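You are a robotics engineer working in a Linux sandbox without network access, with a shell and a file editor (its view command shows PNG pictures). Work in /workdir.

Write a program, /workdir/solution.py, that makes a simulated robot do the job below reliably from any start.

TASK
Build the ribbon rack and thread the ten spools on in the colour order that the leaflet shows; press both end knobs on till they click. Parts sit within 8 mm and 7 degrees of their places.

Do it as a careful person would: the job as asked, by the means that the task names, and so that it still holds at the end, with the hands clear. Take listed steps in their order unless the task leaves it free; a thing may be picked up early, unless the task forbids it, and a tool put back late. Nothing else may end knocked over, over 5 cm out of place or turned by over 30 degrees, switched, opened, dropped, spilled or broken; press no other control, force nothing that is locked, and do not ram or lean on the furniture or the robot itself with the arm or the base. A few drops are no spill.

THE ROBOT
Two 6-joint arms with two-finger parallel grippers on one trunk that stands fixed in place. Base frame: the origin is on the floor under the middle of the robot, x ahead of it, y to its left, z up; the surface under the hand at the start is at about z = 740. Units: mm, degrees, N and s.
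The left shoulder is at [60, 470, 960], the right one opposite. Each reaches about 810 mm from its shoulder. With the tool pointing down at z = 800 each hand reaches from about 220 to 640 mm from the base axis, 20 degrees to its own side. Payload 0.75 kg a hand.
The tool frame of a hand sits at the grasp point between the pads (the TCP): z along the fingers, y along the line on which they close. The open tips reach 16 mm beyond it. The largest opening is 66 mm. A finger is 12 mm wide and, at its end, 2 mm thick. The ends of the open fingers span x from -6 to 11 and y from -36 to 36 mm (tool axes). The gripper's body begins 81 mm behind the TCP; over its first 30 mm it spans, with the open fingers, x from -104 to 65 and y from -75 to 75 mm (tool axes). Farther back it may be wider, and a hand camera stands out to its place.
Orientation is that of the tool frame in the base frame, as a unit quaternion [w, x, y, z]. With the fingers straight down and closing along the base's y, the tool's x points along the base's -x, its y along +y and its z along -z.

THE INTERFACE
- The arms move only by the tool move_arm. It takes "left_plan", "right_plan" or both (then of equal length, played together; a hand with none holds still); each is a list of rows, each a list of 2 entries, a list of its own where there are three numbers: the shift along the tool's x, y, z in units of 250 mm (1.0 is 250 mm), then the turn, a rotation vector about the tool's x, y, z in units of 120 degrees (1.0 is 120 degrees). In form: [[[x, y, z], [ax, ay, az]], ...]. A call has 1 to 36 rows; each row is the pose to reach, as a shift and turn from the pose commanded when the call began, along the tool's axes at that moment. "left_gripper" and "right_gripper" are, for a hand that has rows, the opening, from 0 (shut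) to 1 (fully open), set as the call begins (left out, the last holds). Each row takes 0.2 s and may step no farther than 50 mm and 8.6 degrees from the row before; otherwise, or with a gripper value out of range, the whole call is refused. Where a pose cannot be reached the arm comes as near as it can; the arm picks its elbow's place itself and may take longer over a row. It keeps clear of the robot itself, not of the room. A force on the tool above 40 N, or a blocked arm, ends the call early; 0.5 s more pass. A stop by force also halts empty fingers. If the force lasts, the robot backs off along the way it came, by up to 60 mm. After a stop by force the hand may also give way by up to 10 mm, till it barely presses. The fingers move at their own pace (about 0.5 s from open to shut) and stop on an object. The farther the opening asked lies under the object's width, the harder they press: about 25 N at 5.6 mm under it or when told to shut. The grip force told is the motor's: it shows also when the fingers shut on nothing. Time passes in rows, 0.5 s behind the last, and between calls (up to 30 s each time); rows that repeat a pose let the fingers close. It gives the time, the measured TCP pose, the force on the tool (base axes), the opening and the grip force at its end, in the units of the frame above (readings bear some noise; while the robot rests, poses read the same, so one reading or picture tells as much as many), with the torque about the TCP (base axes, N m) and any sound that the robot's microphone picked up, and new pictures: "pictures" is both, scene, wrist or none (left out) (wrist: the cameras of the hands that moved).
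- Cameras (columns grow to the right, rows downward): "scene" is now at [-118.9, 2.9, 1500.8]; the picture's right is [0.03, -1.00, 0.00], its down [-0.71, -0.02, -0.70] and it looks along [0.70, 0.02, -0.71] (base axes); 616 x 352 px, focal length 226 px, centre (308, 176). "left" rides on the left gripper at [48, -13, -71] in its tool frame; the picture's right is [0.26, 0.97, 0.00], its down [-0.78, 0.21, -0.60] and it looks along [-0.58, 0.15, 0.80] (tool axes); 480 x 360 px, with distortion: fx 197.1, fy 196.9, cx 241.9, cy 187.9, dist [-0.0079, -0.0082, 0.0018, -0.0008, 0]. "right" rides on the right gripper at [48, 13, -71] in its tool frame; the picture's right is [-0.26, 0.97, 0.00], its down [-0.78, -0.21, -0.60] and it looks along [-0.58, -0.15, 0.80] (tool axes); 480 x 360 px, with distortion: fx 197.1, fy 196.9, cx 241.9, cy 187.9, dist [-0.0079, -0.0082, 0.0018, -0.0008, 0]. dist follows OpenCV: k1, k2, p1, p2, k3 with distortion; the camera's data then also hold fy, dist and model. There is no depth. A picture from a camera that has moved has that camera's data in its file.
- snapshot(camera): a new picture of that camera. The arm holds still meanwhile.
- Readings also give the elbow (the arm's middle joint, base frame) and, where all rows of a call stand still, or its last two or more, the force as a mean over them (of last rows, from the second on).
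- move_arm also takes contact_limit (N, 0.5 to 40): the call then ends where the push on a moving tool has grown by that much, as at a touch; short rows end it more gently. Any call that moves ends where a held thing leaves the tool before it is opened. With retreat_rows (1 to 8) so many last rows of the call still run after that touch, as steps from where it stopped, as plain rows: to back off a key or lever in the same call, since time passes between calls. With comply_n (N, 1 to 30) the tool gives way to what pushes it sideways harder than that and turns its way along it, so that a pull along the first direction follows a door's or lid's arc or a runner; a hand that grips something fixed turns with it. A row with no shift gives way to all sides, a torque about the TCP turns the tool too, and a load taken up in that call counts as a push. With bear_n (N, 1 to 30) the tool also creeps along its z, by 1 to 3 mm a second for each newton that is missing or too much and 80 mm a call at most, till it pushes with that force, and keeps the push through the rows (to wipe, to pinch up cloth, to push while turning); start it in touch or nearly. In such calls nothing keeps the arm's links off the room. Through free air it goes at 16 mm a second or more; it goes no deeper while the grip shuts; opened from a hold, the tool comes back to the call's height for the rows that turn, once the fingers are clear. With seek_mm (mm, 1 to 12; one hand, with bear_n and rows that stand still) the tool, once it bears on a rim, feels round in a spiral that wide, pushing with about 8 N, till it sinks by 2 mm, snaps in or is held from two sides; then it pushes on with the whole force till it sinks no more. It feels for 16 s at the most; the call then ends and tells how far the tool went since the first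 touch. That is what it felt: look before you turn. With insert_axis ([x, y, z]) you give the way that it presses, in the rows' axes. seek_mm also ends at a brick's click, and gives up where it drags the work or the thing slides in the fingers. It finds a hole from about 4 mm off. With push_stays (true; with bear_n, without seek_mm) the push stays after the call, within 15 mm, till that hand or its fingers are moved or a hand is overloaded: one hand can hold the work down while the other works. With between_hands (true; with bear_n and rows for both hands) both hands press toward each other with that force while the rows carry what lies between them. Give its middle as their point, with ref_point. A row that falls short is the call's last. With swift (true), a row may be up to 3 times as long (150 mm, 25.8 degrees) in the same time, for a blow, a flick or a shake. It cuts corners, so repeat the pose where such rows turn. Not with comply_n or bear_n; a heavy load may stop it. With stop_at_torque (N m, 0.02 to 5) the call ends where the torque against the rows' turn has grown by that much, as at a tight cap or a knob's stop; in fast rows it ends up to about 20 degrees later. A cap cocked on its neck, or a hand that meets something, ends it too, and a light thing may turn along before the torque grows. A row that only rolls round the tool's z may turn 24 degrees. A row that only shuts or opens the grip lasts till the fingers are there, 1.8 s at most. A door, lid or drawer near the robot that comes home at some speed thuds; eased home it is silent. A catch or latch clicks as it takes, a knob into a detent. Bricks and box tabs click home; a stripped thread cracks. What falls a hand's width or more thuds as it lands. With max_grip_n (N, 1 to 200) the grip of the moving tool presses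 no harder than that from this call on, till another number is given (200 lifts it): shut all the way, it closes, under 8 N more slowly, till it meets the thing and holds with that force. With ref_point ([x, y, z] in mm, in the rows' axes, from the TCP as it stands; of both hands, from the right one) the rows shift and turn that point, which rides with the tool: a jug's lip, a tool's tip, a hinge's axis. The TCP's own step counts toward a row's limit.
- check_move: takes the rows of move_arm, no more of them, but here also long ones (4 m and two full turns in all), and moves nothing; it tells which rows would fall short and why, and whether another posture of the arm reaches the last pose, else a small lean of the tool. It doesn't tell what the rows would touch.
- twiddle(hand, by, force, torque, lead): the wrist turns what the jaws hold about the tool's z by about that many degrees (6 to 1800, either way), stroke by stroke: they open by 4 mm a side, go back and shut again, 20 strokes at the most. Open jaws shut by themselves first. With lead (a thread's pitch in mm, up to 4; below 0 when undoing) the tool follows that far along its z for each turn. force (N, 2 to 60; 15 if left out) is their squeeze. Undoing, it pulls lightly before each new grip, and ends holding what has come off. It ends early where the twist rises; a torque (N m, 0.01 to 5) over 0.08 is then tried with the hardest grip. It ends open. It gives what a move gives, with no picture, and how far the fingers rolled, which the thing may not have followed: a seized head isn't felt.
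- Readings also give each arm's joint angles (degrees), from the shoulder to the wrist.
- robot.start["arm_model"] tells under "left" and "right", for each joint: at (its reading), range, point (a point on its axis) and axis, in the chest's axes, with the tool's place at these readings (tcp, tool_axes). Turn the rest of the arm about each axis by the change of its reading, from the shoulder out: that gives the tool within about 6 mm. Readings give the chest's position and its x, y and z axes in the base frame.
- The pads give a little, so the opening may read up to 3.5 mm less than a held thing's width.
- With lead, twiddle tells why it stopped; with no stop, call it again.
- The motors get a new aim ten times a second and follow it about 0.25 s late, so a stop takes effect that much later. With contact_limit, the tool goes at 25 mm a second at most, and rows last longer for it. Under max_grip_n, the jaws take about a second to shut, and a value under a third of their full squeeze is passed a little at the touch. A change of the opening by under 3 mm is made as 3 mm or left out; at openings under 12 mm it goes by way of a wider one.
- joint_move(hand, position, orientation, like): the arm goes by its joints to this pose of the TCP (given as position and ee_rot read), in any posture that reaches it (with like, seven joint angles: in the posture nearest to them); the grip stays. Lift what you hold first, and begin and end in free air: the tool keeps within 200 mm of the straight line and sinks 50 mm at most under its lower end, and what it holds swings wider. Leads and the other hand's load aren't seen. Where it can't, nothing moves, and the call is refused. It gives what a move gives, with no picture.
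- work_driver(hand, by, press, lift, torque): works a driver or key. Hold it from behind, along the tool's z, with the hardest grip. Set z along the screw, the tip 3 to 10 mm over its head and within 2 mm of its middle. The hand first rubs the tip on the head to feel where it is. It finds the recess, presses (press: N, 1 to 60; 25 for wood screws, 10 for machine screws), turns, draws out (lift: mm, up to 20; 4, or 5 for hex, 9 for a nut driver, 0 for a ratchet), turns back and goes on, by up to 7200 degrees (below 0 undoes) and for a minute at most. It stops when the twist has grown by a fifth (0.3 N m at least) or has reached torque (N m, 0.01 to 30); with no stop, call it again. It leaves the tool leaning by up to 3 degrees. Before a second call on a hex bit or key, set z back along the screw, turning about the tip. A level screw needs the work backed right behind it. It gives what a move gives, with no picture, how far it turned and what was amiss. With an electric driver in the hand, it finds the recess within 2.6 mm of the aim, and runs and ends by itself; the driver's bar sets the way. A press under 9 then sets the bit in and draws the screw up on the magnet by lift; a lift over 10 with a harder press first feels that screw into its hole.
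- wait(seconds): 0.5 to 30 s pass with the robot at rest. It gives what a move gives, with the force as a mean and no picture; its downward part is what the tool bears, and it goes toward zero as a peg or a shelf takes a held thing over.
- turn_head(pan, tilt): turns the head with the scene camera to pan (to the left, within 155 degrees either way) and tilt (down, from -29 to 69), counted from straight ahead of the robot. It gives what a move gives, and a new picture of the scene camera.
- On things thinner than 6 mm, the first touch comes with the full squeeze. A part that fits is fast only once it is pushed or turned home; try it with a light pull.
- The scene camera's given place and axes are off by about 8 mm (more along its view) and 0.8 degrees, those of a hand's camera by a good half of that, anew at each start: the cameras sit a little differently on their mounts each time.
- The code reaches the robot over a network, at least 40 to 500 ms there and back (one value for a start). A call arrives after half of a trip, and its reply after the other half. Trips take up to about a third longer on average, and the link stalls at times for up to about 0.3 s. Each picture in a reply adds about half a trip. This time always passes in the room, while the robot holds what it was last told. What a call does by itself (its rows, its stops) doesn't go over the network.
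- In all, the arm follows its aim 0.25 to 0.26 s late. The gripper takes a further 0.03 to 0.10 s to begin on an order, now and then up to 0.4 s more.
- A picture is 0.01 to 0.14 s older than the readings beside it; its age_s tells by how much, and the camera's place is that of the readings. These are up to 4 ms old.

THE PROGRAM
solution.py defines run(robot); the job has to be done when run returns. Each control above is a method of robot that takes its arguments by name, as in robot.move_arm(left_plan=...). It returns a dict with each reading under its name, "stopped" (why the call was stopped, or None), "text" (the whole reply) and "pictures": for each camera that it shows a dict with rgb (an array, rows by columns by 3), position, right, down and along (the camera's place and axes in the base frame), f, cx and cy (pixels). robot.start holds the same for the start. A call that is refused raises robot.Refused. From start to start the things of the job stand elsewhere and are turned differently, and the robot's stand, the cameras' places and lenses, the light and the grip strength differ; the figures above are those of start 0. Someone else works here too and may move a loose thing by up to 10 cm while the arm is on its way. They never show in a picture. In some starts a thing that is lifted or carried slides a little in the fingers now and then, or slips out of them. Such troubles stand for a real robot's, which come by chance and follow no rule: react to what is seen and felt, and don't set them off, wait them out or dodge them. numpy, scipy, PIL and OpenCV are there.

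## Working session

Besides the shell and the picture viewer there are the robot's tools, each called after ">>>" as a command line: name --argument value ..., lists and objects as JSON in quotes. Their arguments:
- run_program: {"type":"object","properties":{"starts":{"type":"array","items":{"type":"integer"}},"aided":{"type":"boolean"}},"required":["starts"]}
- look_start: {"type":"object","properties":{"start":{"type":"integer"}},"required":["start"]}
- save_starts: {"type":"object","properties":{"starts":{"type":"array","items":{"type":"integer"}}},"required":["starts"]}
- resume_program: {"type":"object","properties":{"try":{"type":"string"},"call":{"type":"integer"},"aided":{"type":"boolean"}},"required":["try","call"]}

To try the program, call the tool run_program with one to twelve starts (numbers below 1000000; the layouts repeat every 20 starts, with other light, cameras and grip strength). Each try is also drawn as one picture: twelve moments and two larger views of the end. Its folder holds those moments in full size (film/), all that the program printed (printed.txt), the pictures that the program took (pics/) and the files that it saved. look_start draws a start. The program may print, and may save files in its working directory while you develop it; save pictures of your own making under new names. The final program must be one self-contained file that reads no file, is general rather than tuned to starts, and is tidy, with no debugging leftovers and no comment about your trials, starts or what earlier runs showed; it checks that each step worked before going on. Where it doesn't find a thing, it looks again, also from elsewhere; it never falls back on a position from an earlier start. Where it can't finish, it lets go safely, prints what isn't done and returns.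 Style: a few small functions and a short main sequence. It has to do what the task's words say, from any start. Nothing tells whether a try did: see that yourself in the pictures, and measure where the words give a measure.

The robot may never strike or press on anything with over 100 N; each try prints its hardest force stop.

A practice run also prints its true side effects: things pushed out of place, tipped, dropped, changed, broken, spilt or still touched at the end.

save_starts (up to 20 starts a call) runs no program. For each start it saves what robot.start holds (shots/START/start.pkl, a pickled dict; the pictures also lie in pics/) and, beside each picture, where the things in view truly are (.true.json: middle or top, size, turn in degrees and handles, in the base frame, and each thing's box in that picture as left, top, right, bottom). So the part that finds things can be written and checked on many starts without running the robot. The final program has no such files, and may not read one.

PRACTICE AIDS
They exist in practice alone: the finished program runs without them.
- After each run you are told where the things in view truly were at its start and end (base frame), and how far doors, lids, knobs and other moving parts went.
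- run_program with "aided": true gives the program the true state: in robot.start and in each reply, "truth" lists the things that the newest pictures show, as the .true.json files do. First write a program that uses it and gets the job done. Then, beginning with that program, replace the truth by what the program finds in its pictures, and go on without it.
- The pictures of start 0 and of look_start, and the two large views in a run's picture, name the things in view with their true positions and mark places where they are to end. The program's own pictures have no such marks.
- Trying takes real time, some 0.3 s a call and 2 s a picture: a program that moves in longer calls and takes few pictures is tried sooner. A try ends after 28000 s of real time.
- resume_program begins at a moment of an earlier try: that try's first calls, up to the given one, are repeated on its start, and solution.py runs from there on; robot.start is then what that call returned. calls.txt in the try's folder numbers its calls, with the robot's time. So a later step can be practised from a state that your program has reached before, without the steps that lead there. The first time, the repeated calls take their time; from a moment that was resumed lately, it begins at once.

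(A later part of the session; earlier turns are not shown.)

View /workdir/view/a.png

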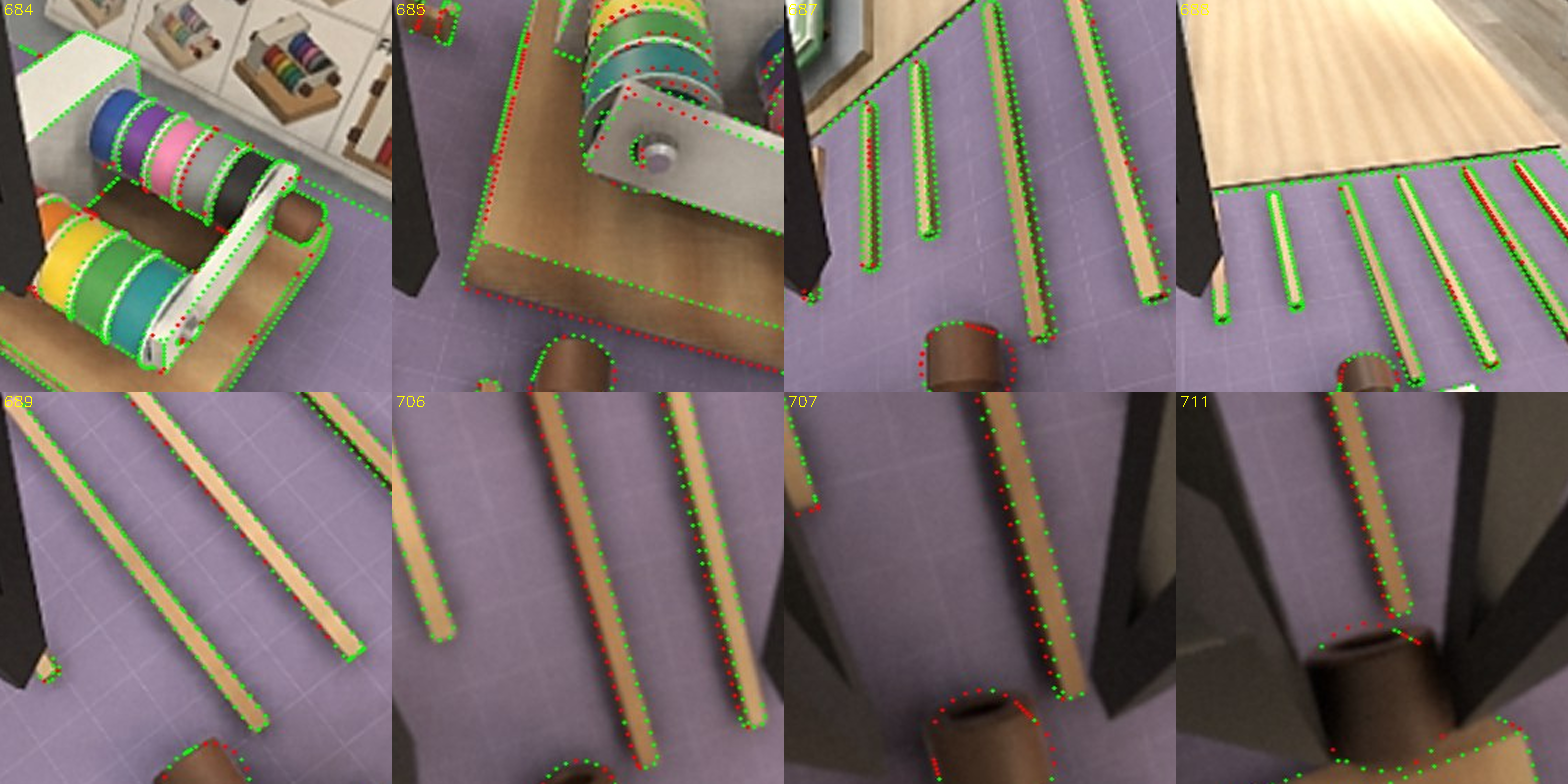

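```bash
cd /workdir && cat src/c_vision.py
```

```text
# ---------------------------------------------------------------- pictures

def tint(rgb):
    """Colours as log(red / green), log(blue / green) and log brightness."""
    level = np.log(rgb + 6)
    return np.stack([level[..., 0] - level[..., 1], level[..., 2] - level[..., 1], level.mean(-1)], -1)


def likeness(tints, paint):
    """How well tints suit a paint, from 0 to 1. Darkness counts less, since it may be shade."""
    off = (tints - PAINT_MEAN[paint]) / PAINT_SPREAD[paint]
    off[..., 2] *= np.where(off[..., 2] < 0, .6, 1)
    return np.exp(-(off ** 2).sum(-1) / 3)


def camera_pose(shot):
    T = np.eye(4)
    T[:3, :3] = Rotation.from_matrix(np.transpose([shot["right"], shot["down"], shot["along"]])).as_matrix()
    T[:3, 3] = shot["position"]
    return T


class Picture:
    """One picture with its lens and its colour cast."""
    STEP = 3

    def __init__(self, shot, camera):
        self.camera, self.rgb = camera, shot["rgb"].astype(np.float32)
        self.size = np.array(self.rgb.shape[1::-1])
        self.focal = np.array([shot["f"], shot.get("fy", shot["f"])])
        self.centre = np.array([shot["cx"], shot["cy"]]) - .5
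        self.dist = np.array(shot.get("dist", np.zeros(5)), float)
        self.pose, self.casts = camera.pose, camera.casts
        tints = self.coarse()[1].reshape(-1, 3)
        bright = tints[tints[:, 2] > np.median(tints[:, 2]) - .3]
        self.cast = np.median(self.casts, axis=0) if self.casts else np.median(bright, axis=0) - (.02, -.02, .25)

    def project(self, points):
        """The pixels of world points; those behind the camera fall outside the picture."""
        seen = (points - self.pose[:3, 3]) @ self.pose[:3, :3]
        x, y = np.moveaxis(np.clip(seen[..., :2] / np.maximum(seen[..., 2:], 1e-6), -2, 2), -1, 0)
        k1, k2, p1, p2, k3 = self.dist
        r = np.minimum(x * x + y * y, 3)
        radial = 1 + r * (k1 + r * (k2 + r * k3))
        return self.centre + self.focal * np.stack([x * radial + 2 * p1 * x * y + p2 * (r + 2 * x * x),
                                                    y * radial + 2 * p2 * x * y + p1 * (r + 2 * y * y)], -1)

    def inside(self, pixels, border=3):
        return ((pixels > border) & (pixels < self.size - 1 - border)).all(-1)

    def colours(self, pixels):
        if not pixels.size:
            return np.zeros(pixels.shape[:2] + (3,))
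        return cv2.remap(self.rgb, pixels.astype(np.float32), None, cv2.INTER_LINEAR,
                         borderMode=cv2.BORDER_REPLICATE)

    def coarse(self):
        """A thinned grid of pixels: their rays in the world and their tints."""
        pixels = np.stack(np.meshgrid(*[np.arange(1., n, self.STEP) for n in self.size]), -1)
        flat = cv2.undistortPoints(((pixels - self.centre) / self.focal).reshape(-1, 1, 2), np.eye(3), self.dist)
        rays = unit(np.c_[flat[:, 0], np.ones(len(flat))]) @ self.pose[:3, :3].T
        return rays, tint(cv2.blur(self.rgb, (self.STEP, self.STEP))[1::self.STEP, 1::self.STEP])

    def balance(self, bodies):
        """Takes the cast from the mat, where enough of it shows. Its hue is the same in all of a camera's pictures."""
        rays, tints = self.coarse()
        paint = render(bodies, self.pose[:3, 3], rays[::7])[1]
        mat = tints.reshape(-1, 3)[::7][paint == PAINT["mat"]]
        if len(mat) > 30:
            self.casts = self.camera.casts + [np.median(mat, axis=0) - PAINT_MEAN[PAINT["mat"]]]
            self.cast = np.r_[np.median(self.casts, axis=0)[:2], self.casts[-1][2]]


class Evidence:
    """What a picture says for poses of one body: colours that nothing else explains, and outlines."""

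    def __init__(self, picture, body, others):
        self.picture, self.body, picture.pose = picture, body, picture.camera.pose
        rays, tints = picture.coarse()
        tints = tints - picture.cast
        depth, paint, _ = (a.reshape(tints.shape[:2]) for a in render(others, picture.pose[:3, 3], rays))
        explained = np.where(paint == PAINT["any"], .3, likeness(tints, paint))
        self.depth, self.gain = depth, np.zeros((len(PAINTS),) + depth.shape)
        for own in np.unique(body.skin[2]):
            self.gain[own] = cv2.GaussianBlur(likeness(tints, own) - explained, (0, 0), .6)
        smooth = cv2.GaussianBlur(np.log(picture.rgb + 20), (0, 0), .8)
        slope = cv2.Sobel(smooth, -1, 1, 0) + 1j * cv2.Sobel(smooth, -1, 0, 1)
        grain = (slope ** 2).sum(-1) / ((abs(slope) ** 2).sum(-1) + .05)
        self.grain = cv2.GaussianBlur(grain.real, (0, 0), 1) + 1j * cv2.GaussianBlur(grain.imag, (0, 0), 1)

    def sample(self, points):
        """Pixels of points, their cells in the thinned grid, and whether they are in sight."""
        exact = self.picture.project(points)
        pixels = np.clip(exact, 0, self.picture.size - 2)
        cells = tuple(np.moveaxis((pixels[..., ::-1] + .5) // Picture.STEP, -1, 0).astype(int))
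        near = norm(points - self.picture.pose[:3, 3], axis=-1) < self.depth[cells] + 10
        return pixels, cells, near & self.picture.inside(exact)

    def colour(self, poses, every=1):
        """The gain in colour and the area in sight, both as shares of the area that faces the camera."""
        points, normals, paints = (column[::every] for column in self.body.skin)
        points = placed(poses, points)
        area = np.maximum(np.sum((self.picture.pose[:3, 3] - points) @ poses[:, :3, :3] * normals, -1), 0)
        area /= area.sum(-1, keepdims=True) + 1e-9
        _, cells, seen = self.sample(points)
        return (area * seen * self.gain[(paints,) + cells]).sum(-1), (area * seen).sum(-1)

    def outline(self, poses, every=1):
        """How well the picture's edges run along those of the body, from -1 to 1."""
        eye = placed(inv(poses[0]), self.picture.pose[None, :3, 3])[0]
        points, tangents = (np.vstack(a) for a in zip(*[shape.edges(eye) for shape in self.body.model]))
        some = np.linspace(0, len(points) - 1, 140 // every).astype(int)
        pixels, _, seen = self.sample(placed(poses, points[some]))
        run = unit(self.picture.project(placed(poses, points[some] + tangents[some] / 10)) - pixels) @ (1, 1j)
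        grain = self.grain[tuple(np.moveaxis(pixels[..., ::-1] + .5, -1, 0).astype(int))]
        return (-(grain * run.conj() ** 2).real * seen).mean(-1)


def merit(evidences, poses, every=1):
    """What several pictures say for each pose, by the part of the body that they show."""
    total, sight = 0, .7
    for evidence in evidences:
        gain, seen = evidence.colour(poses, every)
        total, sight = total + gain + evidence.outline(poses, every), sight + seen
    return total / sight


def climb(score, cov, count=200, rounds=9):
    """The step that scores best within a Gaussian doubt, by the cross-entropy method."""
    values, vectors = np.linalg.eigh(cov)
    scale = vectors * np.sqrt(np.maximum(values, 0))
    mean, shape = np.zeros(len(cov)), 1.5 * np.eye(len(cov))
    for _ in range(rounds):
        draws = RANDOM.multivariate_normal(mean, shape, count)
        best = draws[np.argsort(.002 * (draws ** 2).sum(1) - score(draws @ scale.T))[:count // 8]]
        mean, shape = best.mean(0), .8 * np.cov(best.T) + .2 * shape
    return scale @ mean


# ---------------------------------------------------------------- fitting edges

class Edges:
    """The samples of model edges that a picture should show, and the picture's edge beside each."""
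    CREASED, WEIGHTS = [PAINT["white"], PAINT["wood"]], (2, 2, .35)

    def __init__(self, picture, bodies, wanted):
        self.picture, self.wanted, eye = picture, wanted, picture.pose[:3, 3]
        found = []
        for k, body in enumerate(wanted):
            T = body.pose
            points, tangents = (np.vstack(a) for a in zip(*[s.edges((eye - T[:3, 3]) @ T[:3, :3]) for s in body.shapes]))
            found.append((np.full(len(points), k), points, placed(T, points), tangents @ T[:3, :3].T))
        owner, local, points, tangents = (np.concatenate(column) for column in zip(*found))
        rays = unit(points - eye)
        across = np.cross(rays, tangents)
        keep = picture.inside(picture.project(points), 5) & (norm(across, axis=1) > .12)
        owner, local, points, rays, across = owner[keep], local[keep], points[keep], rays[keep], unit(across[keep])
        beside = unit(rays + np.array([-1.4, -.15, .15, 1.4])[:, None, None] * across / picture.focal[0])
        reach, paint, face = (a.reshape(4, -1) for a in render(bodies, eye, beside.reshape(-1, 3)))
        keep = (reach[1:3].max(0) > norm(points - eye, axis=1) - .6) & (paint != PAINT["hand"]).all(0)
        hands = [body for body in bodies if body.shapes[0].paint == PAINT["hand"]]
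        for side in (-6, 6):
            keep &= np.isinf(render(hands, eye, unit(rays + side * across / picture.focal[0]))[0])
        keep &= (paint[0] == paint[1]) & (paint[2] == paint[3])
        contrast = norm((PAINT_MEAN[paint[0]] - PAINT_MEAN[paint[3]]) * self.WEIGHTS, axis=1) > .15
        keep &= np.where(paint[0] == paint[3], (face[0] != face[3]) & np.isin(paint[0], self.CREASED),
                         contrast | (paint[0] * paint[3] == PAINT["any"]))
        self.outward = np.sign(np.minimum(reach[3, keep], 1e4) - np.minimum(reach[0, keep], 1e4)) * (paint[0] != paint[3])[keep]
        self.owner, self.local, self.paints = owner[keep], local[keep], paint[::3, keep, None]
        self.pixels = picture.project(points[keep])
        self.tolerance = np.maximum(.5 * picture.focal[0] / norm(points[keep] - eye, axis=1), 1)
        run = unit(picture.project(points[keep] + np.cross(across[keep], rays[keep]) / 10) - self.pixels)
        self.normals = run[:, ::-1] * (-1, 1)

    def match(self, reach):
        """Looks up to `reach` pixels to each side of each sample for an edge between the right colours."""
        offsets = np.arange(-21, 22) / 2
        line = self.pixels[:, None] + offsets[:, None] * self.normals[:, None]
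        run = self.normals[:, None, ::-1] * (1, -1)
        rgb = np.mean([self.picture.colours(line + k * run) for k in (-.8, 0, .8)], axis=0)
        tints, offsets = tint(rgb) - self.picture.cast, offsets[4:-4]
        steep = norm(rgb[:, 6:-2] - rgb[:, 2:-6], axis=2)
        before, after = self.paints
        change = tints[:, 8:] - tints[:, :-8]
        due = unit((PAINT_MEAN[after] - PAINT_MEAN[before]) * self.WEIGHTS)
        known = (before != after) & (before * after != 0)
        fit = np.where(known, np.maximum((unit(change * self.WEIGHTS) * due).sum(2), 0), 1)
        fit *= np.tanh(norm(change * (2, 2, 1), axis=2) / .4) * np.exp(-.5 * (offsets / reach[:, None]) ** 2)
        fit *= (.25 + likeness(tints[:, :-8], before)) * (.25 + likeness(tints[:, 8:], after))
        peaks = (steep[:, 1:-1] >= steep[:, :-2]) & (steep[:, 1:-1] > np.maximum(steep[:, 2:], 6))
        fit = fit[:, 1:-1] * peaks * (abs(offsets[1:-1]) <= reach[:, None])
        rows, best = np.arange(len(fit)), fit.argmax(1)
        left, top, right = (steep[rows, best + k] for k in range(3))
        shift = offsets[best + 1] + np.clip(.25 * (left - right) / np.minimum(left - 2 * top + right, -1e-6), -1, 1)
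        self.found = self.pixels + shift[:, None] * self.normals
        self.weights = np.where(fit[rows, best] > .08, np.minimum(fit[rows, best], 1), 0)

    def linear(self, k, body):
        """For one body's samples: which they are, their pixels per world twist, and how far off each lies."""
        own = np.flatnonzero(self.owner == k)
        points = placed(body.pose, self.local[own])
        pixels = self.picture.project(points + np.vstack([np.zeros(3), .01 * np.eye(3)])[:, None])
        slope = 100 * ((pixels[1:] - pixels[0]) * self.normals[own]).sum(-1).T
        return own, np.c_[slope, np.cross(points, slope)], ((self.found[own] - pixels[0]) * self.normals[own]).sum(1)


class Fit:
    """One update of the filter by one picture. `agreement` tells for each body how many of its edge
    samples were due in the picture and which share of them was found."""

    def __init__(self, belief, picture):
        self.belief, self.picture, self.before = belief, picture, belief.save()
        self.state = self.result = np.zeros(len(belief.cov))
        self.cov, self.searched = belief.cov.copy(), False
        self.agreement, self.colour, self.present, self.absent = {}, {}, set(), set()

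    def move(self, state):
        self.belief.restore(self.before)
        self.belief.correct(state)
        self.state, self.picture.pose = state, self.picture.camera.pose

    def doubt(self, body):
        """How many pixels the body may lie from where it is drawn."""
        points = placed(body.pose, body.skin[0][::5])
        points = points[self.picture.inside(self.picture.project(points), -20)]
        J = self.belief.jacobian(body) - self.belief.jacobian(self.picture.camera)
        moves = np.dstack([np.zeros((len(points), 1, 1)) + np.eye(3), np.cross(points[:, None], np.eye(3))])
        mm = np.sqrt(np.einsum("nij,jk,nik->n", moves, J @ self.cov @ J.T, moves))
        pixels = mm / norm(points - self.picture.pose[:3, 3], axis=1) * self.picture.focal[0]
        return np.median(pixels) if len(points) else 0

    def search(self, body):
        """Brings a body near its place in the picture, from wherever the doubt allows."""
        others = [other for other in self.belief.bodies() if not other.rides_on(body)]
        evidence = Evidence(self.picture, body, others)
        J = self.belief.relative(body, self.picture.camera)
        cov = J @ self.cov @ J.T
        step = climb(lambda steps: merit([evidence], body.pose @ stepped(steps)), cov)
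        self.move(self.state + self.cov @ J.T @ solve(cov + 1e-6 * np.eye(6), step))

    def solve(self, edges, scale, ignored=()):
        """One Gauss-Newton step toward the matched edges."""
        prior = self.belief.cov
        information, pull = np.zeros_like(prior), np.zeros(len(prior))
        camera = self.belief.jacobian(self.picture.camera)
        for k, body in enumerate(edges.wanted):
            own, rows, miss = edges.linear(k, body)
            weights = edges.weights[own] / (1 + (miss / scale[own]) ** 2) ** 1.5
            if body not in ignored:
                found = (weights > 0) & (abs(miss) < edges.tolerance[own])
                self.agreement[body] = len(own), found.sum() / max(len(own), 1)
            if len(own) > 5 and body not in ignored:
                weights *= 4 / (1 + weights.sum() / 50)
                J = self.belief.jacobian(body) - camera
                swell = weights * edges.outward[own]  # blur may widen or narrow the whole outline
                weighted = rows.T * weights - np.outer(rows.T @ swell, swell) / (swell @ edges.outward[own] + 10)
                information += J.T @ weighted @ rows @ J
                pull += J.T @ weighted @ miss
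        cov = solve(np.eye(len(prior)) + prior @ information, prior)
        self.cov = (cov + cov.T) / 2
        self.move(self.cov @ (pull + information @ self.state))

    def refine(self, wanted):
        """Fits some bodies by their edges. Those that the picture doesn't bear out are left as they were."""
        doubts = np.clip([2.5 * self.doubt(body) for body in wanted], 3, 8)
        for share in (1, .6, .3):
            edges = Edges(self.picture, self.belief.bodies(), wanted)
            reach = np.maximum(share * doubts, 2)[edges.owner]
            edges.match(reach)
            for sharpness in (2, 3, 4):
                self.solve(edges, reach / sharpness)
        self.solve(edges, reach / 3, [body for body in wanted if self.agreement[body][1] < .4])

    def run(self, kit, parts):
        """Works out the update and leaves the belief as it was."""
        self.searched = self.doubt(kit) > 4
        if self.searched:
            self.search(kit)
            self.picture.balance(self.belief.bodies())
            self.refine([kit, parts[0]])
        self.picture.balance(self.belief.bodies())
        for part in parts:
            if self.doubt(part) > 5:
                self.search(part)
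        self.refine([kit] + parts)
        self.judge()
        self.result = self.state
        self.move(0 * self.state)
        return self

    def apply(self):
        self.move(self.result)
        self.belief.cov = self.cov
        return self

    def tally(self, part):
        """How many samples were due, and how many were found, on a part and on all that rides on it."""
        return sum(np.array([count, count * share]) for body, (count, share) in self.agreement.items() if body.rides_on(part))

    def judge(self):
        """Sorts the bodies that should show clearly into those that are there and those that are not."""
        bodies = self.belief.bodies()
        rays, tints = self.picture.coarse()
        _, paint, face = render(bodies, self.picture.pose[:3, 3], rays)
        alike = likeness(tints.reshape(-1, 3) - self.picture.cast, paint)
        for body, (count, share) in self.agreement.items():
            cells = (face // 100 == bodies.index(body)) & (paint != PAINT["any"])
            if count >= 15 and cells.sum() >= 10:
                self.colour[body] = colour = alike[cells].mean()
                if share >= .4 and colour > .35:
                    self.present.add(body)
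                elif share < .3 or colour < .25:
                    self.absent.add(body)
```

```bash
cd /workdir && wc -l src/*.py main.py && cat src/a_shapes.py src/b_belief.py
```

```text
   303 src/a_shapes.py
   113 src/b_belief.py
   315 src/c_vision.py
   241 src/d_arm.py
   114 src/e_parts.py
   271 src/f_bench.py
   221 src/g_handling.py
   372 src/h_fitting.py
   107 src/z_main.py
  2057 main.py
  4114 total
"""Builds the ribbon rack of the leaflet with two arms.

The kit, its parts and both arms form one tree of frames. A Kalman filter fits the edges of their
models to the hand cameras' pictures, which also calibrates the arms. A planner picks hand and grasp
for each part, and each step is checked in new pictures. Units are mm, degrees and N.
"""
import contextlib
import functools
import itertools

import cv2
import numpy as np
from numpy.linalg import inv, norm, solve
from scipy.linalg import block_diag
from scipy.spatial import ConvexHull
from scipy.spatial.transform import Rotation

# ---------------------------------------------------------------- poses

X, Y, Z = np.eye(3)
RANDOM = np.random.default_rng(0)


def pose(place=(0, 0, 0), turn=(0, 0, 0)):
    """4 x 4 pose(s) from place(s) and rotation vector(s)."""
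    place, turn = np.broadcast_arrays(np.asarray(place, float), np.asarray(turn, float))
    T = np.zeros(place.shape[:-1] + (4, 4))
    matrices = Rotation.from_rotvec(np.radians(turn).reshape(-1, 3)).as_matrix()
    T[..., :3, :3] = matrices.reshape(place.shape + (3,))
    T[..., :3, 3] = place
    T[..., 3, 3] = 1
    return T


def stepped(steps):
    """Pose(s) from shift and turn in one vector."""
    return pose(steps[..., :3], steps[..., 3:])


def turned(axis, angles):
    return pose(turn=np.multiply.outer(angles, axis))


def placed(T, points):
    return np.asarray(points) @ np.swapaxes(T[..., :3, :3], -1, -2) + T[..., None, :3, 3]


def gap(A, B):
    """Shift and turn from B to A, along the axes of B."""
    D = inv(B) @ A
    return np.r_[D[:3, 3], Rotation.from_matrix(D[:3, :3]).as_rotvec(degrees=True)]


def unit(v):
    return v / np.maximum(norm(v, axis=-1, keepdims=True), 1e-9)


def angle(a, b):
    return np.degrees(np.arccos(np.clip(np.sum(unit(a) * unit(b), -1), -1, 1)))


def twists(T):
    """The world twists (6 x 6, mm and rad) of unit shifts and turns along a frame's own axes."""
    R, spin = T[:3, :3], np.radians(T[:3, :3])
    return np.block([[R, np.cross(T[:3, 3], spin.T).T], [np.zeros((3, 3)), spin]])


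# ---------------------------------------------------------------- shapes

# Each paint: mean and spread of log(red / green), log(blue / green) and log brightness.
PAINTS = {
    "any": (0, 0, 0, 9, 9, 9),
    "mat": (.09, .22, 0, .03, .05, .45),
    "wood": (.22, -.29, .1, .06, .09, .55),
    "slot": (.27, -.32, -.3, .06, .09, .5),
    "white": (.02, -.02, .4, .04, .05, .45),
    "hole": (.03, -.03, -.5, .2, .2, .8),
    "steel": (.01, .02, .35, .05, .07, .6),
    "brown": (.28, -.16, -.5, .07, .09, .45),
    "bore": (.28, -.1, -2.1, .15, .15, .6),
    "card": (.03, -.02, .4, .07, .08, .6),
    "hand": (0, 0, -1, .1, .1, .6),
    "red": (.95, .03, -.3, .28, .1, .55),
    "orange": (.54, -.68, 0, .12, .25, .55),
    "yellow": (.13, -.95, .15, .07, .3, .6),
    "green": (-.58, -.53, -.1, .17, .16, .55),
    "teal": (-.75, .04, -.1, .25, .06, .55),
    "blue": (-.38, .55, -.1, .16, .14, .55),
    "purple": (.38, .64, -.1, .12, .15, .55),
    "pink": (.49, .28, .3, .11, .07, .55),
    "grey": (-.02, .04, .2, .045, .05, .45),
    "black": (0, .04, -.75, .06, .07, .45),
}
PAINT = {name: k for k, name in enumerate(PAINTS)}
PAINT_MEAN, PAINT_SPREAD = np.hsplit(np.array(list(PAINTS.values()), float), 2)


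class Shape:
    def __init__(self, paint, corners):
        self.paint, self.corners = PAINT[paint], np.array(corners, float)
        self.middle = (self.corners.min(0) + self.corners.max(0)) / 2
        self.bound = norm(self.corners - self.middle, axis=1).max()


class Block(Shape):
    """A convex polyhedron. Its edges carry a sample every `pitch` mm, or none."""

    def __init__(self, paint, corners, pitch=4):
        super().__init__(paint, corners)
        hull = ConvexHull(self.corners)
        self.planes = np.unique(hull.equations.round(6), axis=0)
        self.points, self.tangents = np.zeros((2, 0, 3))
        for face, others in enumerate(hull.neighbors if pitch else []):
            for k, other in enumerate(others):
                if face < other and hull.equations[face, :3] @ hull.equations[other, :3] < .95:
                    a, b = self.corners[np.delete(hull.simplices[face], k)]
                    count = int(norm(b - a) / pitch) + 1
                    along = (np.arange(count)[:, None] + .5) / count
                    self.points = np.vstack([self.points, a + along * (b - a)])
                    self.tangents = np.vstack([self.tangents, [unit(b - a)] * count])

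    def edges(self, eye):
        return self.points, self.tangents

    def hit(self, eye, rays):
        """How far each ray goes to this shape, and which face it meets."""
        slope = rays @ self.planes[:, :3].T + 1e-12
        reach = -(self.planes[:, :3] @ eye + self.planes[:, 3]) / slope
        entries = np.where(slope < 0, reach, -np.inf)
        enter, leave = entries.max(1), np.where(slope > 0, reach, np.inf).min(1)
        return np.where((enter > 0) & (enter < leave), enter, np.inf), entries.argmax(1)

    def distance(self, points):
        return (points @ self.planes[:, :3].T + self.planes[:, 3]).max(-1)


class Drum(Shape):
    """A cylinder whose axis runs along y."""

    def __init__(self, paint, radius, ends, x=0., z=0.):
        self.radius, self.ends, self.axis = radius, ends, np.array([x, 0, z])
        ring = turned(Y, np.linspace(0, 360, int(12 + radius), endpoint=False))[:, :3, 0]
        super().__init__(paint, np.vstack([self.axis + radius * ring + y * Y for y in ends]))
        self.tangents = np.tile(np.cross(ring, Y), (2, 1))
        self.stations = np.linspace(*ends, int((ends[1] - ends[0]) / 3) + 2)[1:-1, None] * Y

    def edges(self, eye):
        out = (eye - self.axis) * (1, 0, 1)
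        lean = min(self.radius / norm(out), 1)
        sides = [unit(out) * lean + np.cross(unit(out), Y) * s * np.sqrt(1 - lean ** 2) for s in (1, -1)]
        points = np.vstack([self.corners] + [self.axis + self.radius * s + self.stations for s in sides])
        return points, np.vstack([self.tangents, np.tile(Y, (2 * len(self.stations), 1))])

    def hit(self, eye, rays):
        flat, start = rays[:, ::2], (eye - self.axis)[::2]
        square = (flat ** 2).sum(1) + 1e-12
        middle = -(flat @ start) / square
        half = middle ** 2 - (start @ start - self.radius ** 2) / square
        chord = np.sqrt(np.maximum(half, 0))
        caps = np.sort((np.array(self.ends) - eye[1]) / (rays[:, 1:2] + 1e-12), 1)
        enter, leave = np.maximum(middle - chord, caps[:, 0]), np.minimum(middle + chord, caps[:, 1])
        return np.where((half > 0) & (enter > 0) & (enter < leave), enter, np.inf), enter == caps[:, 0]

    def distance(self, points):
        out = norm((points - self.axis)[..., ::2], axis=-1) - self.radius
        return np.maximum(out, np.maximum(self.ends[0] - points[..., 1], points[..., 1] - self.ends[1]))


def box(paint, x, y, z, pitch=4):
    return Block(paint, list(itertools.product(x, y, z)), pitch)


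def around(middle, half):
    return middle - half, middle + half


def loft(paint, sections, pitch=None):
    """A block through rectangles, each given as (z, x range, y range)."""
    return Block(paint, [(x, y, z) for z, xs, ys in sections for x in xs for y in ys], pitch)


# ---------------------------------------------------------------- the kit

# The kit's frame lies on the mat under the middle of the slot; y runs along the rods to their heads.
TABLE_HEIGHT, MAT_THICKNESS = 740, 9
MAT = (-224.8, 134.2), (-351, 212.6)
BASE, BASE_TOP = ((-83.8, 83.8), (-152.9, 34.8)), 27.4
SLOT, SLOT_FLOOR = (around(0, 70.55), around(0, 21.35)), 6.5
SPOOL_RAILS = {-170: (-337, -189.2), -87: (-337, -189.2), -4: (-337, -245), 79: (-337, -245)}
ROD_RESTS = [(x, y) for x in (-133.4, -189.4) for y in (-104.2, -1)]
HOLES, HOLE_HEIGHT, UPRIGHT_HALF, ROD_DROOP = {"far": 43, "near": -43}, 69.2, 21, .8
ROD_LENGTH, HEAD_LENGTH, TIE_HALF, KNOB_HALF, KNOB_BORE = 169.7, 19, 3.8, 10, 14
SPOOL_WIDTH, SPOOL_PLAY, KNOB_WIDTH = 20, 3.3, 24

# The leaflet's colours on each rod, from the upright outward.
COLOUR_ORDER = {"near": ("red", "orange", "yellow", "green", "teal"), "far": ("blue", "purple", "pink", "grey", "black")}

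# Where the kit's rails hold each part, which is where it is looked for first.
SPOOL_HOMES = {"green": (-170, -319), "black": (-170, -263), "orange": (-170, -207), "purple": (-87, -319),
               "teal": (-87, -263), "grey": (-87, -207), "yellow": (-4, -319), "blue": (-4, -263),
               "red": (79, -319), "pink": (79, -263)}
ROD_HOMES = {"far": (-133.4, 21.3, 18), "near": (-189.4, 21.3, 18)}
KNOB_HOMES = {"far": (-150.2, 109.2, 11.9), "near": (-150.2, 172.2, 11.9)}
UPRIGHT_HOME, TIE_HOME = (4.8, 93.2, 0), (4.8, 176, 16)


def kit_shapes():
    shapes = [box("mat", *MAT, (-.1, 0), 6)]
    for side in (1, -1):
        shapes += [box("wood", around(x + side * 18.6, 2.9), y, (0, 5.2)) for x, y in SPOOL_RAILS.items()]
        shapes += [box("wood", around(x + side * 8.85, 3.45), around(y, 4.8), (0, 17.8)) for x, y in ROD_RESTS]
        shapes += [box("wood", around(KNOB_HOMES["far"][0] + side * 12.55, 2.85), (86, 195.6), (0, 4)),
                   box("wood", around(TIE_HOME[0], 25), around(TIE_HOME[1] + side * 7.55, 2.95), (0, 7.9))]
    return shapes


def room_shapes():
    """What the hands keep clear of besides the kit: the table, the leaflets and the kits next to this one."""
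    return [box("any", (-260, 400), (-900, 700), (-60, -MAT_THICKNESS), None), box("any", *MAT, (-60, 0), None),
            loft("any", [(-9, (155, 330), (-900, 700)), (250, (275, 330), (-900, 700))]),
            box("any", (-180, 160), (290, 700), (-9, 50), None), box("any", (-180, 160), (-900, -420), (-9, 30), None)]


def within(points, ranges):
    return np.all([(low < points[:, k]) & (points[:, k] < high) for k, (low, high) in enumerate(ranges)], axis=0)


def base_shapes():
    return [box("wood", *BASE, (0, BASE_TOP)), box("slot", *SLOT, around(BASE_TOP, .02))]


def upright_shapes():
    return [box("white", around(0, 69.9), around(0, 20.9), (0, 96.9))] + [
        Drum("hole", 6.2, around(0, 20.92), x, HOLE_HEIGHT) for x in HOLES.values()]


def tie_shapes():
    return [box("white", around(0, 60), around(0, 3.8), around(0, 15.9))] + [
        Drum("hole", 7.3, around(0, 3.82), x) for x in HOLES.values()]


def rod_shapes():
    return [Drum("steel", 5.5, (-167.7, 0)), Drum("brown", 11.1, (0, .8)), Drum("brown", 11.9, (.8, 16.4)),
            Drum("brown", 9.4, (16.4, 19))]


def knob_shapes():
    return [Drum("brown", 11.9, (-7.9, 9.8)), Drum("brown", 9.6, (-10.3, -7.9)), Drum("bore", 7, (7, 9.82))]


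def spool_shapes(colour):
    return [Drum(colour, 22.7, around(0, 8.5)), Drum("card", 24, (-10.1, -8.5)), Drum("card", 24, (8.5, 10.1)),
            Drum(colour, 19.9, around(0, 10.12)), Drum("card", 12, around(0, 10.14)),
            Drum("hole", 8.8, around(0, 10.16))]


# A finger's cross-sections in the tool frame, with y counted outward from its pad.
FINGER = [(16, (-3, 7), (0, 2)), (-20, (-15, 16), (3.7, 17)), (-55, (-29, 28), (7.7, 25)), (-81, (-25, 25), (8.5, 25))]


@functools.cache
def hand_shapes(opening):
    shapes = [box("hand", (-36, 22), around(0, 75), (-110, -81), None),
              box("hand", (-38, 30), around(0, 30), (-225, -110), None),
              box("hand", (-115, -58), around(0, 22), (-148, -88), None),
              box("hand", (40, 66), around(0, 30), (-100, -76), None)]
    for side in (1, -1):
        sections = [(z, x, side * np.add(y, opening / 2)) for z, x, y in FINGER]
        shapes += [loft("hand", sections[:2]), loft("hand", sections[1:])]
    return shapes


def cast(shapes, eye, rays):
    """For each unit ray: how far it goes to the nearest shape, the paint there and a number for the face."""
    reach, paint, face = np.full(len(rays), np.inf), np.zeros(len(rays), int), np.zeros(len(rays), int)
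    for shape in shapes:
        toward = shape.middle - eye
        clear = toward @ toward - shape.bound ** 2
        near = np.flatnonzero(rays @ toward > (np.sqrt(clear) if clear > 0 else -np.inf))
        if len(near):
            length, side = shape.hit(eye, rays[near])
            first = length < reach[near]
            near = near[first]
            reach[near], paint[near], face[near] = length[first], shape.paint, side[first]
    return reach, paint, face


def skin(shapes, pitch):
    """Points on the outside of some shapes, the way that each faces and its paint."""
    corners = np.vstack([shape.corners for shape in shapes])
    low, size = corners.min(0), np.ptp(corners, axis=0)
    counts = np.maximum(np.round(size / pitch), 2)
    grid = np.array(list(itertools.product(*[(np.arange(n) + .5) / n for n in counts]))) * size + low
    found = []
    for axis, side in itertools.product(range(3), (1, -1)):
        outward = side * np.eye(3)[axis]
        eye = low + size / 2 + 1e5 * outward
        rays = unit(grid[grid[:, axis] == grid[0, axis]] - eye)
        reach, paint, _ = cast(shapes, eye, rays)
        met = np.isfinite(reach)
        area = np.prod(np.delete(size / counts, axis))
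        found.append((eye + rays[met] * reach[met, None], np.tile(area * outward, (met.sum(), 1)), paint[met]))
    return [np.concatenate(column) for column in zip(*found)]


# ---------------------------------------------------------------- what is believed

class Frame:
    """A node of the tree. Six numbers of the filter's state correct its pose within its parent."""

    def __init__(self, name, parent, local=np.eye(4), shapes=()):
        self.name, self.parent, self.local, self.shapes = name, parent, local, shapes

    @property
    def pose(self):
        return self.parent.pose @ self.local if self.parent else self.local

    def twists(self):
        return twists(self.pose)

    def correct(self, step):
        self.local = self.local @ stepped(step)

    def rides_on(self, other):
        return self is other or self.parent is not None and self.parent.rides_on(other)

    def distance(self, points):
        """How far world points lie outside this frame's shapes."""
        points = placed(inv(self.pose), points)
        return np.min([shape.distance(points) for shape in self.shapes], axis=0)


class Camera(Frame):
    """A camera's frame, with the colour casts of its pictures so far."""

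    def __init__(self, name, parent, local=np.eye(4)):
        super().__init__(name, parent, local)
        self.casts = []


def spread(mm, degrees):
    return np.r_[np.broadcast_to(mm, 3), np.broadcast_to(degrees, 3)].astype(float)


class Belief:
    """All frames and the covariance of their errors."""

    def __init__(self):
        self.frames, self.cov = [], np.zeros((0, 0))

    def add(self, frame, doubt):
        self.frames.append(frame)
        self.cov = block_diag(self.cov, np.diag(np.square(doubt)))
        return frame

    def span(self, frame):
        start = 6 * self.frames.index(frame)
        return slice(start, start + 6)

    def jacobian(self, frame):
        """The world twist of a frame for each number of the state."""
        J = np.zeros((6, len(self.cov)))
        while frame:
            J[:, self.span(frame)] = frame.twists()
            frame = frame.parent
        return J

    def relative(self, frame, other):
        """The same as seen from another frame, as shifts and turns along the first one's axes."""
        return solve(twists(frame.pose), self.jacobian(frame) - self.jacobian(other))

    def correct(self, step):
        for frame, part in zip(self.frames, step.reshape(-1, 6)):
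            if part.any():
                frame.correct(part)

    def save(self):
        return [dict(vars(frame)) for frame in self.frames]

    def restore(self, saved):
        for frame, values in zip(self.frames, saved):
            vars(frame).update(values)

    def loosen(self, frame, doubt, keep=1., axes=None):
        """Adds doubt about a frame, along its own axes or others, after scaling down the doubt that there was."""
        span = self.span(frame)
        self.cov[span] *= keep
        self.cov[:, span] *= keep
        steps = doubt * (np.eye(6) if axes is None else solve(twists(frame.pose), twists(axes)))
        self.cov[span, span] += steps @ steps.T

    def attach(self, frame, parent):
        """Lets a frame ride on another parent from now on."""
        change = np.eye(len(self.cov))
        change[self.span(frame)] = self.relative(frame, parent)
        self.cov = change @ self.cov @ change.T
        frame.local, frame.parent = inv(parent.pose) @ frame.pose, parent

    def put(self, frame, T, doubt):
        frame.local = inv(frame.parent.pose) @ T if frame.parent else T
        self.loosen(frame, doubt, keep=0)

    def bodies(self):
        return [frame for frame in self.frames if frame.shapes]


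def render(bodies, eye, rays):
    """Casts rays at several bodies: reach, paint and face of what each meets first."""
    nearest = cast([], eye, rays)
    for k, body in enumerate(bodies):
        T = body.pose
        reach, paint, face = cast(body.shapes, (eye - T[:3, 3]) @ T[:3, :3], rays @ T[:3, :3])
        first = reach < nearest[0]
        for whole, part in zip(nearest, (reach, paint, face + 100 * k)):
            whole[first] = part[first]
    return nearest
```

```bash
cd /workdir && cat src/d_arm.py
```

```text
# ---------------------------------------------------------------- the arms

UPPER_ARM, FOREARM, WRIST = np.array([59.55, 0, 299.95]), 300, 199.75
JOINT_AXES = np.array([Z, Y, Y, X, Y, X])
LINKS = [np.eye(4), np.eye(4), pose(UPPER_ARM, -90 * Y), np.eye(4), pose(FOREARM * X), np.eye(4)]
TOOL = pose(WRIST * X, 90 * Y)
LOWEST, HIGHEST = np.array([(-100, -50, 22, -168, 12, -168), (100, 69.5, 150, 168, 115, 168)])
LEVERS = np.array([9, 9, 6, 2.5, 3.5, 1.5])  # about how many mm a degree of each joint counts for
STIFFNESS = np.array([1.35, 4.5, 5, 1.1, 1.2, 1.2])  # N m a degree
FOREARM_SHAPES = [box("hand", (-50, 345), around(0, 45), around(0, 45), None)]
OPEN = 66


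class Failure(Exception):
    """A step did not work out."""


def chain(angles):
    """The frames of the six joints and of the tool, seen from the shoulder."""
    frames, T = [], np.eye(4)
    for link, axis, turn in zip(LINKS, JOINT_AXES, np.moveaxis(angles, -1, 0)):
        T = T @ link @ turned(axis, turn)
        frames.append(T)
    return frames + [T @ TOOL]


def joint_angles(T):
    """The inverse of chain, elbow up and wrist bent forward. Too far a pose gets a straight elbow."""
    T = T @ inv(TOOL)
    x, y, z = np.moveaxis(T[..., :3, 3], -1, 0)
    upper, offset = norm(UPPER_ARM), np.arctan2(*UPPER_ARM[::2])
    span = np.minimum(norm(T[..., :3, 3], axis=-1), upper + FOREARM - 1e-6)
    rise = np.arccos(np.clip((upper ** 2 + span ** 2 - FOREARM ** 2) / (2 * upper * span), -1, 1))
    bend = np.arccos(np.clip((span ** 2 - upper ** 2 - FOREARM ** 2) / (2 * upper * FOREARM), -1, 1))
    arm = np.degrees([np.arctan2(y, x), np.arctan2(np.hypot(x, y), z) - rise - offset, bend + offset])
    W = inv(turned(Z, arm[0]) @ turned(Y, arm[1] + arm[2] - 90)) @ T
    wrist = [np.arctan2(W[..., 1, 0], -W[..., 2, 0]), np.arccos(np.clip(W[..., 0, 0], -1, 1)),
             np.arctan2(W[..., 0, 1], W[..., 0, 2])]
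    return np.moveaxis(np.concatenate([arm, np.degrees(wrist)]), 0, -1)


def strain(angles):
    """0 for an easy posture, growing toward the joints' limits and infinite beyond them."""
    room = np.minimum(angles - LOWEST, HIGHEST - angles)
    return np.where(room.min(-1) < 0, np.inf, (np.maximum(1 - room / (10, 10, 27, 30, 22, 24), 0) ** 2).sum(-1))


def between(A, B, count):
    """Poses on the straight way from A to B, without A."""
    return A @ stepped(np.linspace(0, 1, count + 1)[1:, None] * gap(B, A))


def friction(angles, direction):
    """How far each joint's command is expected to lie ahead of the joint, while it moves one way."""
    load = norm(chain(angles)[4][..., :2, 3], axis=-1, keepdims=True) / 400 - 1
    return ((0, -.95, -.4, 0, 0, 0) + load * (0, -.75, -.4, 0, 0, 0)
            + direction * ((.3, .65, .4, .15, .15, .22) + load * (.1, .75, .3, 0, 0, 0)))


class Joints(Frame):
    """The tool where the joints place it. The filter corrects the joints' zeros."""

    def __init__(self, name, parent):
        super().__init__(name, parent)
        self.angles, self.zeros = np.zeros((2, 6))

    def twists(self):
        frames = self.parent.pose @ self.frames
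        return np.transpose([twists(T)[:, 3:] @ axis for T, axis in zip(frames, JOINT_AXES)])

    def correct(self, step):
        self.zeros = self.zeros + step
        self.frames = np.array(chain(self.angles + self.zeros))
        self.local = self.frames[-1]


class Arm:
    """One arm: its frames in the belief, and moves that make up for the friction of its joints."""
    PLAY = spread(.7, .25)

    def __init__(self, robot, side, belief):
        self.robot, self.side, self.belief = robot, side, belief
        model, chest = robot.start["arm_model"][side], np.array(robot.start["chest position"])
        self.origin = pose(chest + model["point"][1])
        self.shoulder = belief.add(Frame(side + " shoulder", None, self.origin), spread(4, .3))
        self.joints = belief.add(Joints(side + " joints", self.shoulder), (1, 1, 1, 2.5, 3, 4))
        self.tool = belief.add(Frame(side + " hand", self.joints), self.PLAY)
        mount = inv(self.read_pose(robot.start)) @ camera_pose(robot.start["pictures"][side])
        self.camera = belief.add(Camera(side + " camera", self.tool, mount), spread(2, .45))
        self.other = self.held = self.dropped = self.width = None
        self.learned, self.direction, self.moved = np.zeros((3, 6)), np.zeros(6, int), np.zeros(6, bool)
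        self.clicked = False
        self.read(robot.start)
        self.command = self.aim = self.angles

    @property
    def angles(self):
        return self.joints.angles

    def read_pose(self, reply):
        turn = Rotation.from_quat(np.roll(reply[self.side + "_ee_rot"], -1)).as_rotvec(degrees=True)
        return pose(reply[self.side + "_position"], turn)

    def read(self, reply):
        angles = joint_angles(inv(self.origin) @ self.read_pose(reply))
        keep = np.exp(-norm((angles - self.angles) * LEVERS) / 300 - .005)
        self.tool.correct((keep - 1) * gap(self.tool.local, np.eye(4)))
        self.belief.loosen(self.tool, self.PLAY * np.sqrt(1 - keep ** 2), keep)
        self.joints.angles = angles
        self.joints.correct(0)
        self.opening, self.force = reply[self.side + "_opening"], np.array(reply[self.side + "_contact_force"])
        self.tool.shapes, self.shot = hand_shapes(round(self.opening)), reply["pictures"].get(self.side)

    def call(self, control, **arguments):
        try:
            reply = getattr(self.robot, control)(**arguments)
        except self.robot.Refused as refusal:
            raise Failure(f"the robot refused a move: {refusal}") from None
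        for arm in (self, self.other):
            arm.read(reply)
            arm.clicked |= any(sound in str(reply.get("heard")) for sound in ("snap", "click"))
        return reply

    def holds(self, width):
        return width - 5 < self.opening < width + 1.6

    def angles_for(self, T):
        """The joint readings at which the tool truly stands at T."""
        return joint_angles(inv(self.shoulder.pose) @ T @ inv(self.tool.local)) - self.joints.zeros

    def pose_at(self, angles):
        return self.shoulder.pose @ chain(angles + self.joints.zeros)[-1] @ self.tool.local

    def forearm(self):
        return Frame("forearm", self.shoulder, self.joints.frames[3], FOREARM_SHAPES)

    def synchronise(self):
        """Commands the present posture outright, so that the commanded pose is known."""
        T = self.origin @ chain(self.angles)[-1]
        self.command = self.aim = self.angles
        self.call("joint_move", hand=self.side, position=T[:3, 3].tolist(),
                  orientation=np.roll(Rotation.from_matrix(T[:3, :3]).as_quat(), 1).tolist())

    def commands(self, path):
        """The path with each joint's friction added, by the way in which that joint is moving."""
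        lag, last, commands = self.command - self.angles, self.angles, []
        self.moved = np.zeros(6, bool)
        for angles in path:
            moving = abs(angles - last) * LEVERS > .45
            self.direction = np.where(moving, np.sign(angles - last), self.direction).astype(int)
            self.moved |= moving
            ahead = friction(angles, self.direction) + self.learned[self.direction, range(6)]
            lag, last = np.where(self.moved, ahead, lag), np.where(moving, angles, last)
            commands.append(last + lag)
        return commands

    def rows(self, commands):
        """Joint commands as rows of a plan, which count from the present command."""
        steps = [gap(T, chain(self.command)[-1]) for T in chain(np.array(commands))[-1]]
        return {self.side + "_plan": [[(step[:3] / 250).tolist(), (step[3:] / 120).tolist()] for step in steps]}

    def done(self, reply, command):
        """Whether a call went to its end. If not, the robot now holds the measured posture."""
        complete = not reply["stopped"] and "out of reach" not in reply["text"]
        self.command = command if complete else self.angles
        return complete

    def send(self, commands, opening=None, look=False):
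        """Plays joint commands, with more rows between them where the steps are long."""
        rows = [self.command]
        for command in commands:
            step = gap(chain(command)[-1], chain(rows[-1])[-1])
            rows += list(np.linspace(rows[-1], command, int(max(norm(step[:3]) / 46, norm(step[3:]) / 8)) + 2)[1:])
        options = {} if opening is None else {self.side + "_gripper": float(np.clip(opening / OPEN, 0, 1))}
        for first in range(1, len(rows), 36):
            some = rows[first:first + 36]
            if look and first + 36 >= len(rows):
                options["pictures"] = "wrist"
            reply = self.call("move_arm", **self.rows(some), **options)
            complete = self.done(reply, some[-1])
            if self.held and (self.opening < self.width / 2 or "left the tool" in str(reply["stopped"])):
                self.dropped, self.held = self.held, None
                raise Failure(f"the {self.dropped.name} slipped out of the fingers")
            if not complete:
                return False
        return True

    def follow(self, path, free=True, **options):
        """Goes along postures. In free air, it learns the friction from where it ends."""
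        self.aim = path[-1]
        arrived = self.send(self.commands(path), **options)
        if arrived and free:
            surprise = np.clip(self.aim - self.angles, -.7, .7) * self.moved
            self.learned[self.direction, range(6)] += (.4, .4, .4, .25, .25, .25) * surprise
        return arrived

    def settle(self, tolerance=1., point=np.zeros(3)):
        """Corrects what the last move left over, until a point of the tool's frame is where it should be."""
        for _ in range(3):
            miss = gap(chain(self.angles)[-1] @ pose(point), chain(self.aim)[-1] @ pose(point))
            if max(norm(miss[:3]), 1.2 * norm(miss[3:])) < tolerance or not self.follow([self.aim]):
                break

    def leaning(self, force, point, angles, moving=False):
        """The command for a force that the tool exerts at a world point, in a given posture.
        Unless the joints are to be moving, their friction helps them to hold still."""
        moves = self.joints.twists()
        lean = np.degrees(force @ (moves[:3] + np.cross(moves[3:].T, point).T)) / 1000 / STIFFNESS
        self.direction[:], self.aim = 0, angles
        return angles + lean + friction(angles, moving * np.tanh(lean / .3)) + self.learned[1:].mean(0)

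    def press(self, force, point):
        goal = self.leaning(force, point, self.angles, moving=True)
        return self.send(np.linspace(self.command, goal, 5)[[1, 2, 3, 4, 4, 4]])

    def relax(self):
        """Takes all push off the joints."""
        return self.send(np.linspace(self.command, self.leaning(0 * X, 0 * X, self.angles), 5)[1:])

    def line(self, T, pace=25):
        """The postures of a straight move to T, at `pace` mm a row."""
        step = gap(T, self.tool.pose)
        return self.angles_for(between(self.tool.pose, T, int(max(norm(step[:3]), 4 * norm(step[3:])) / pace) + 1))

    def glide(self, postures, pace=40):
        """The postures of a move by the joints through some postures, eased at both ends."""
        corners = np.array([self.angles, *postures])
        way = np.r_[0, np.cumsum(norm(np.diff(corners, axis=0) * np.maximum(LEVERS, 4.5), axis=1) + 1e-6)]
        share = np.linspace(0, 1, int(1.3 * way[-1] / pace) + 2)[1:]
        along = way[-1] * (share - .1 * np.sin(2 * np.pi * share))
        return np.transpose([np.interp(along, way, joint) for joint in corners.T])


def together(commands):
    """Plays joint commands of both arms in one call."""
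    first, second = commands
    reply = first.call("move_arm", **first.rows(commands[first]), **second.rows(commands[second]))
    for arm in commands:
        arm.done(reply, commands[arm][-1])
```

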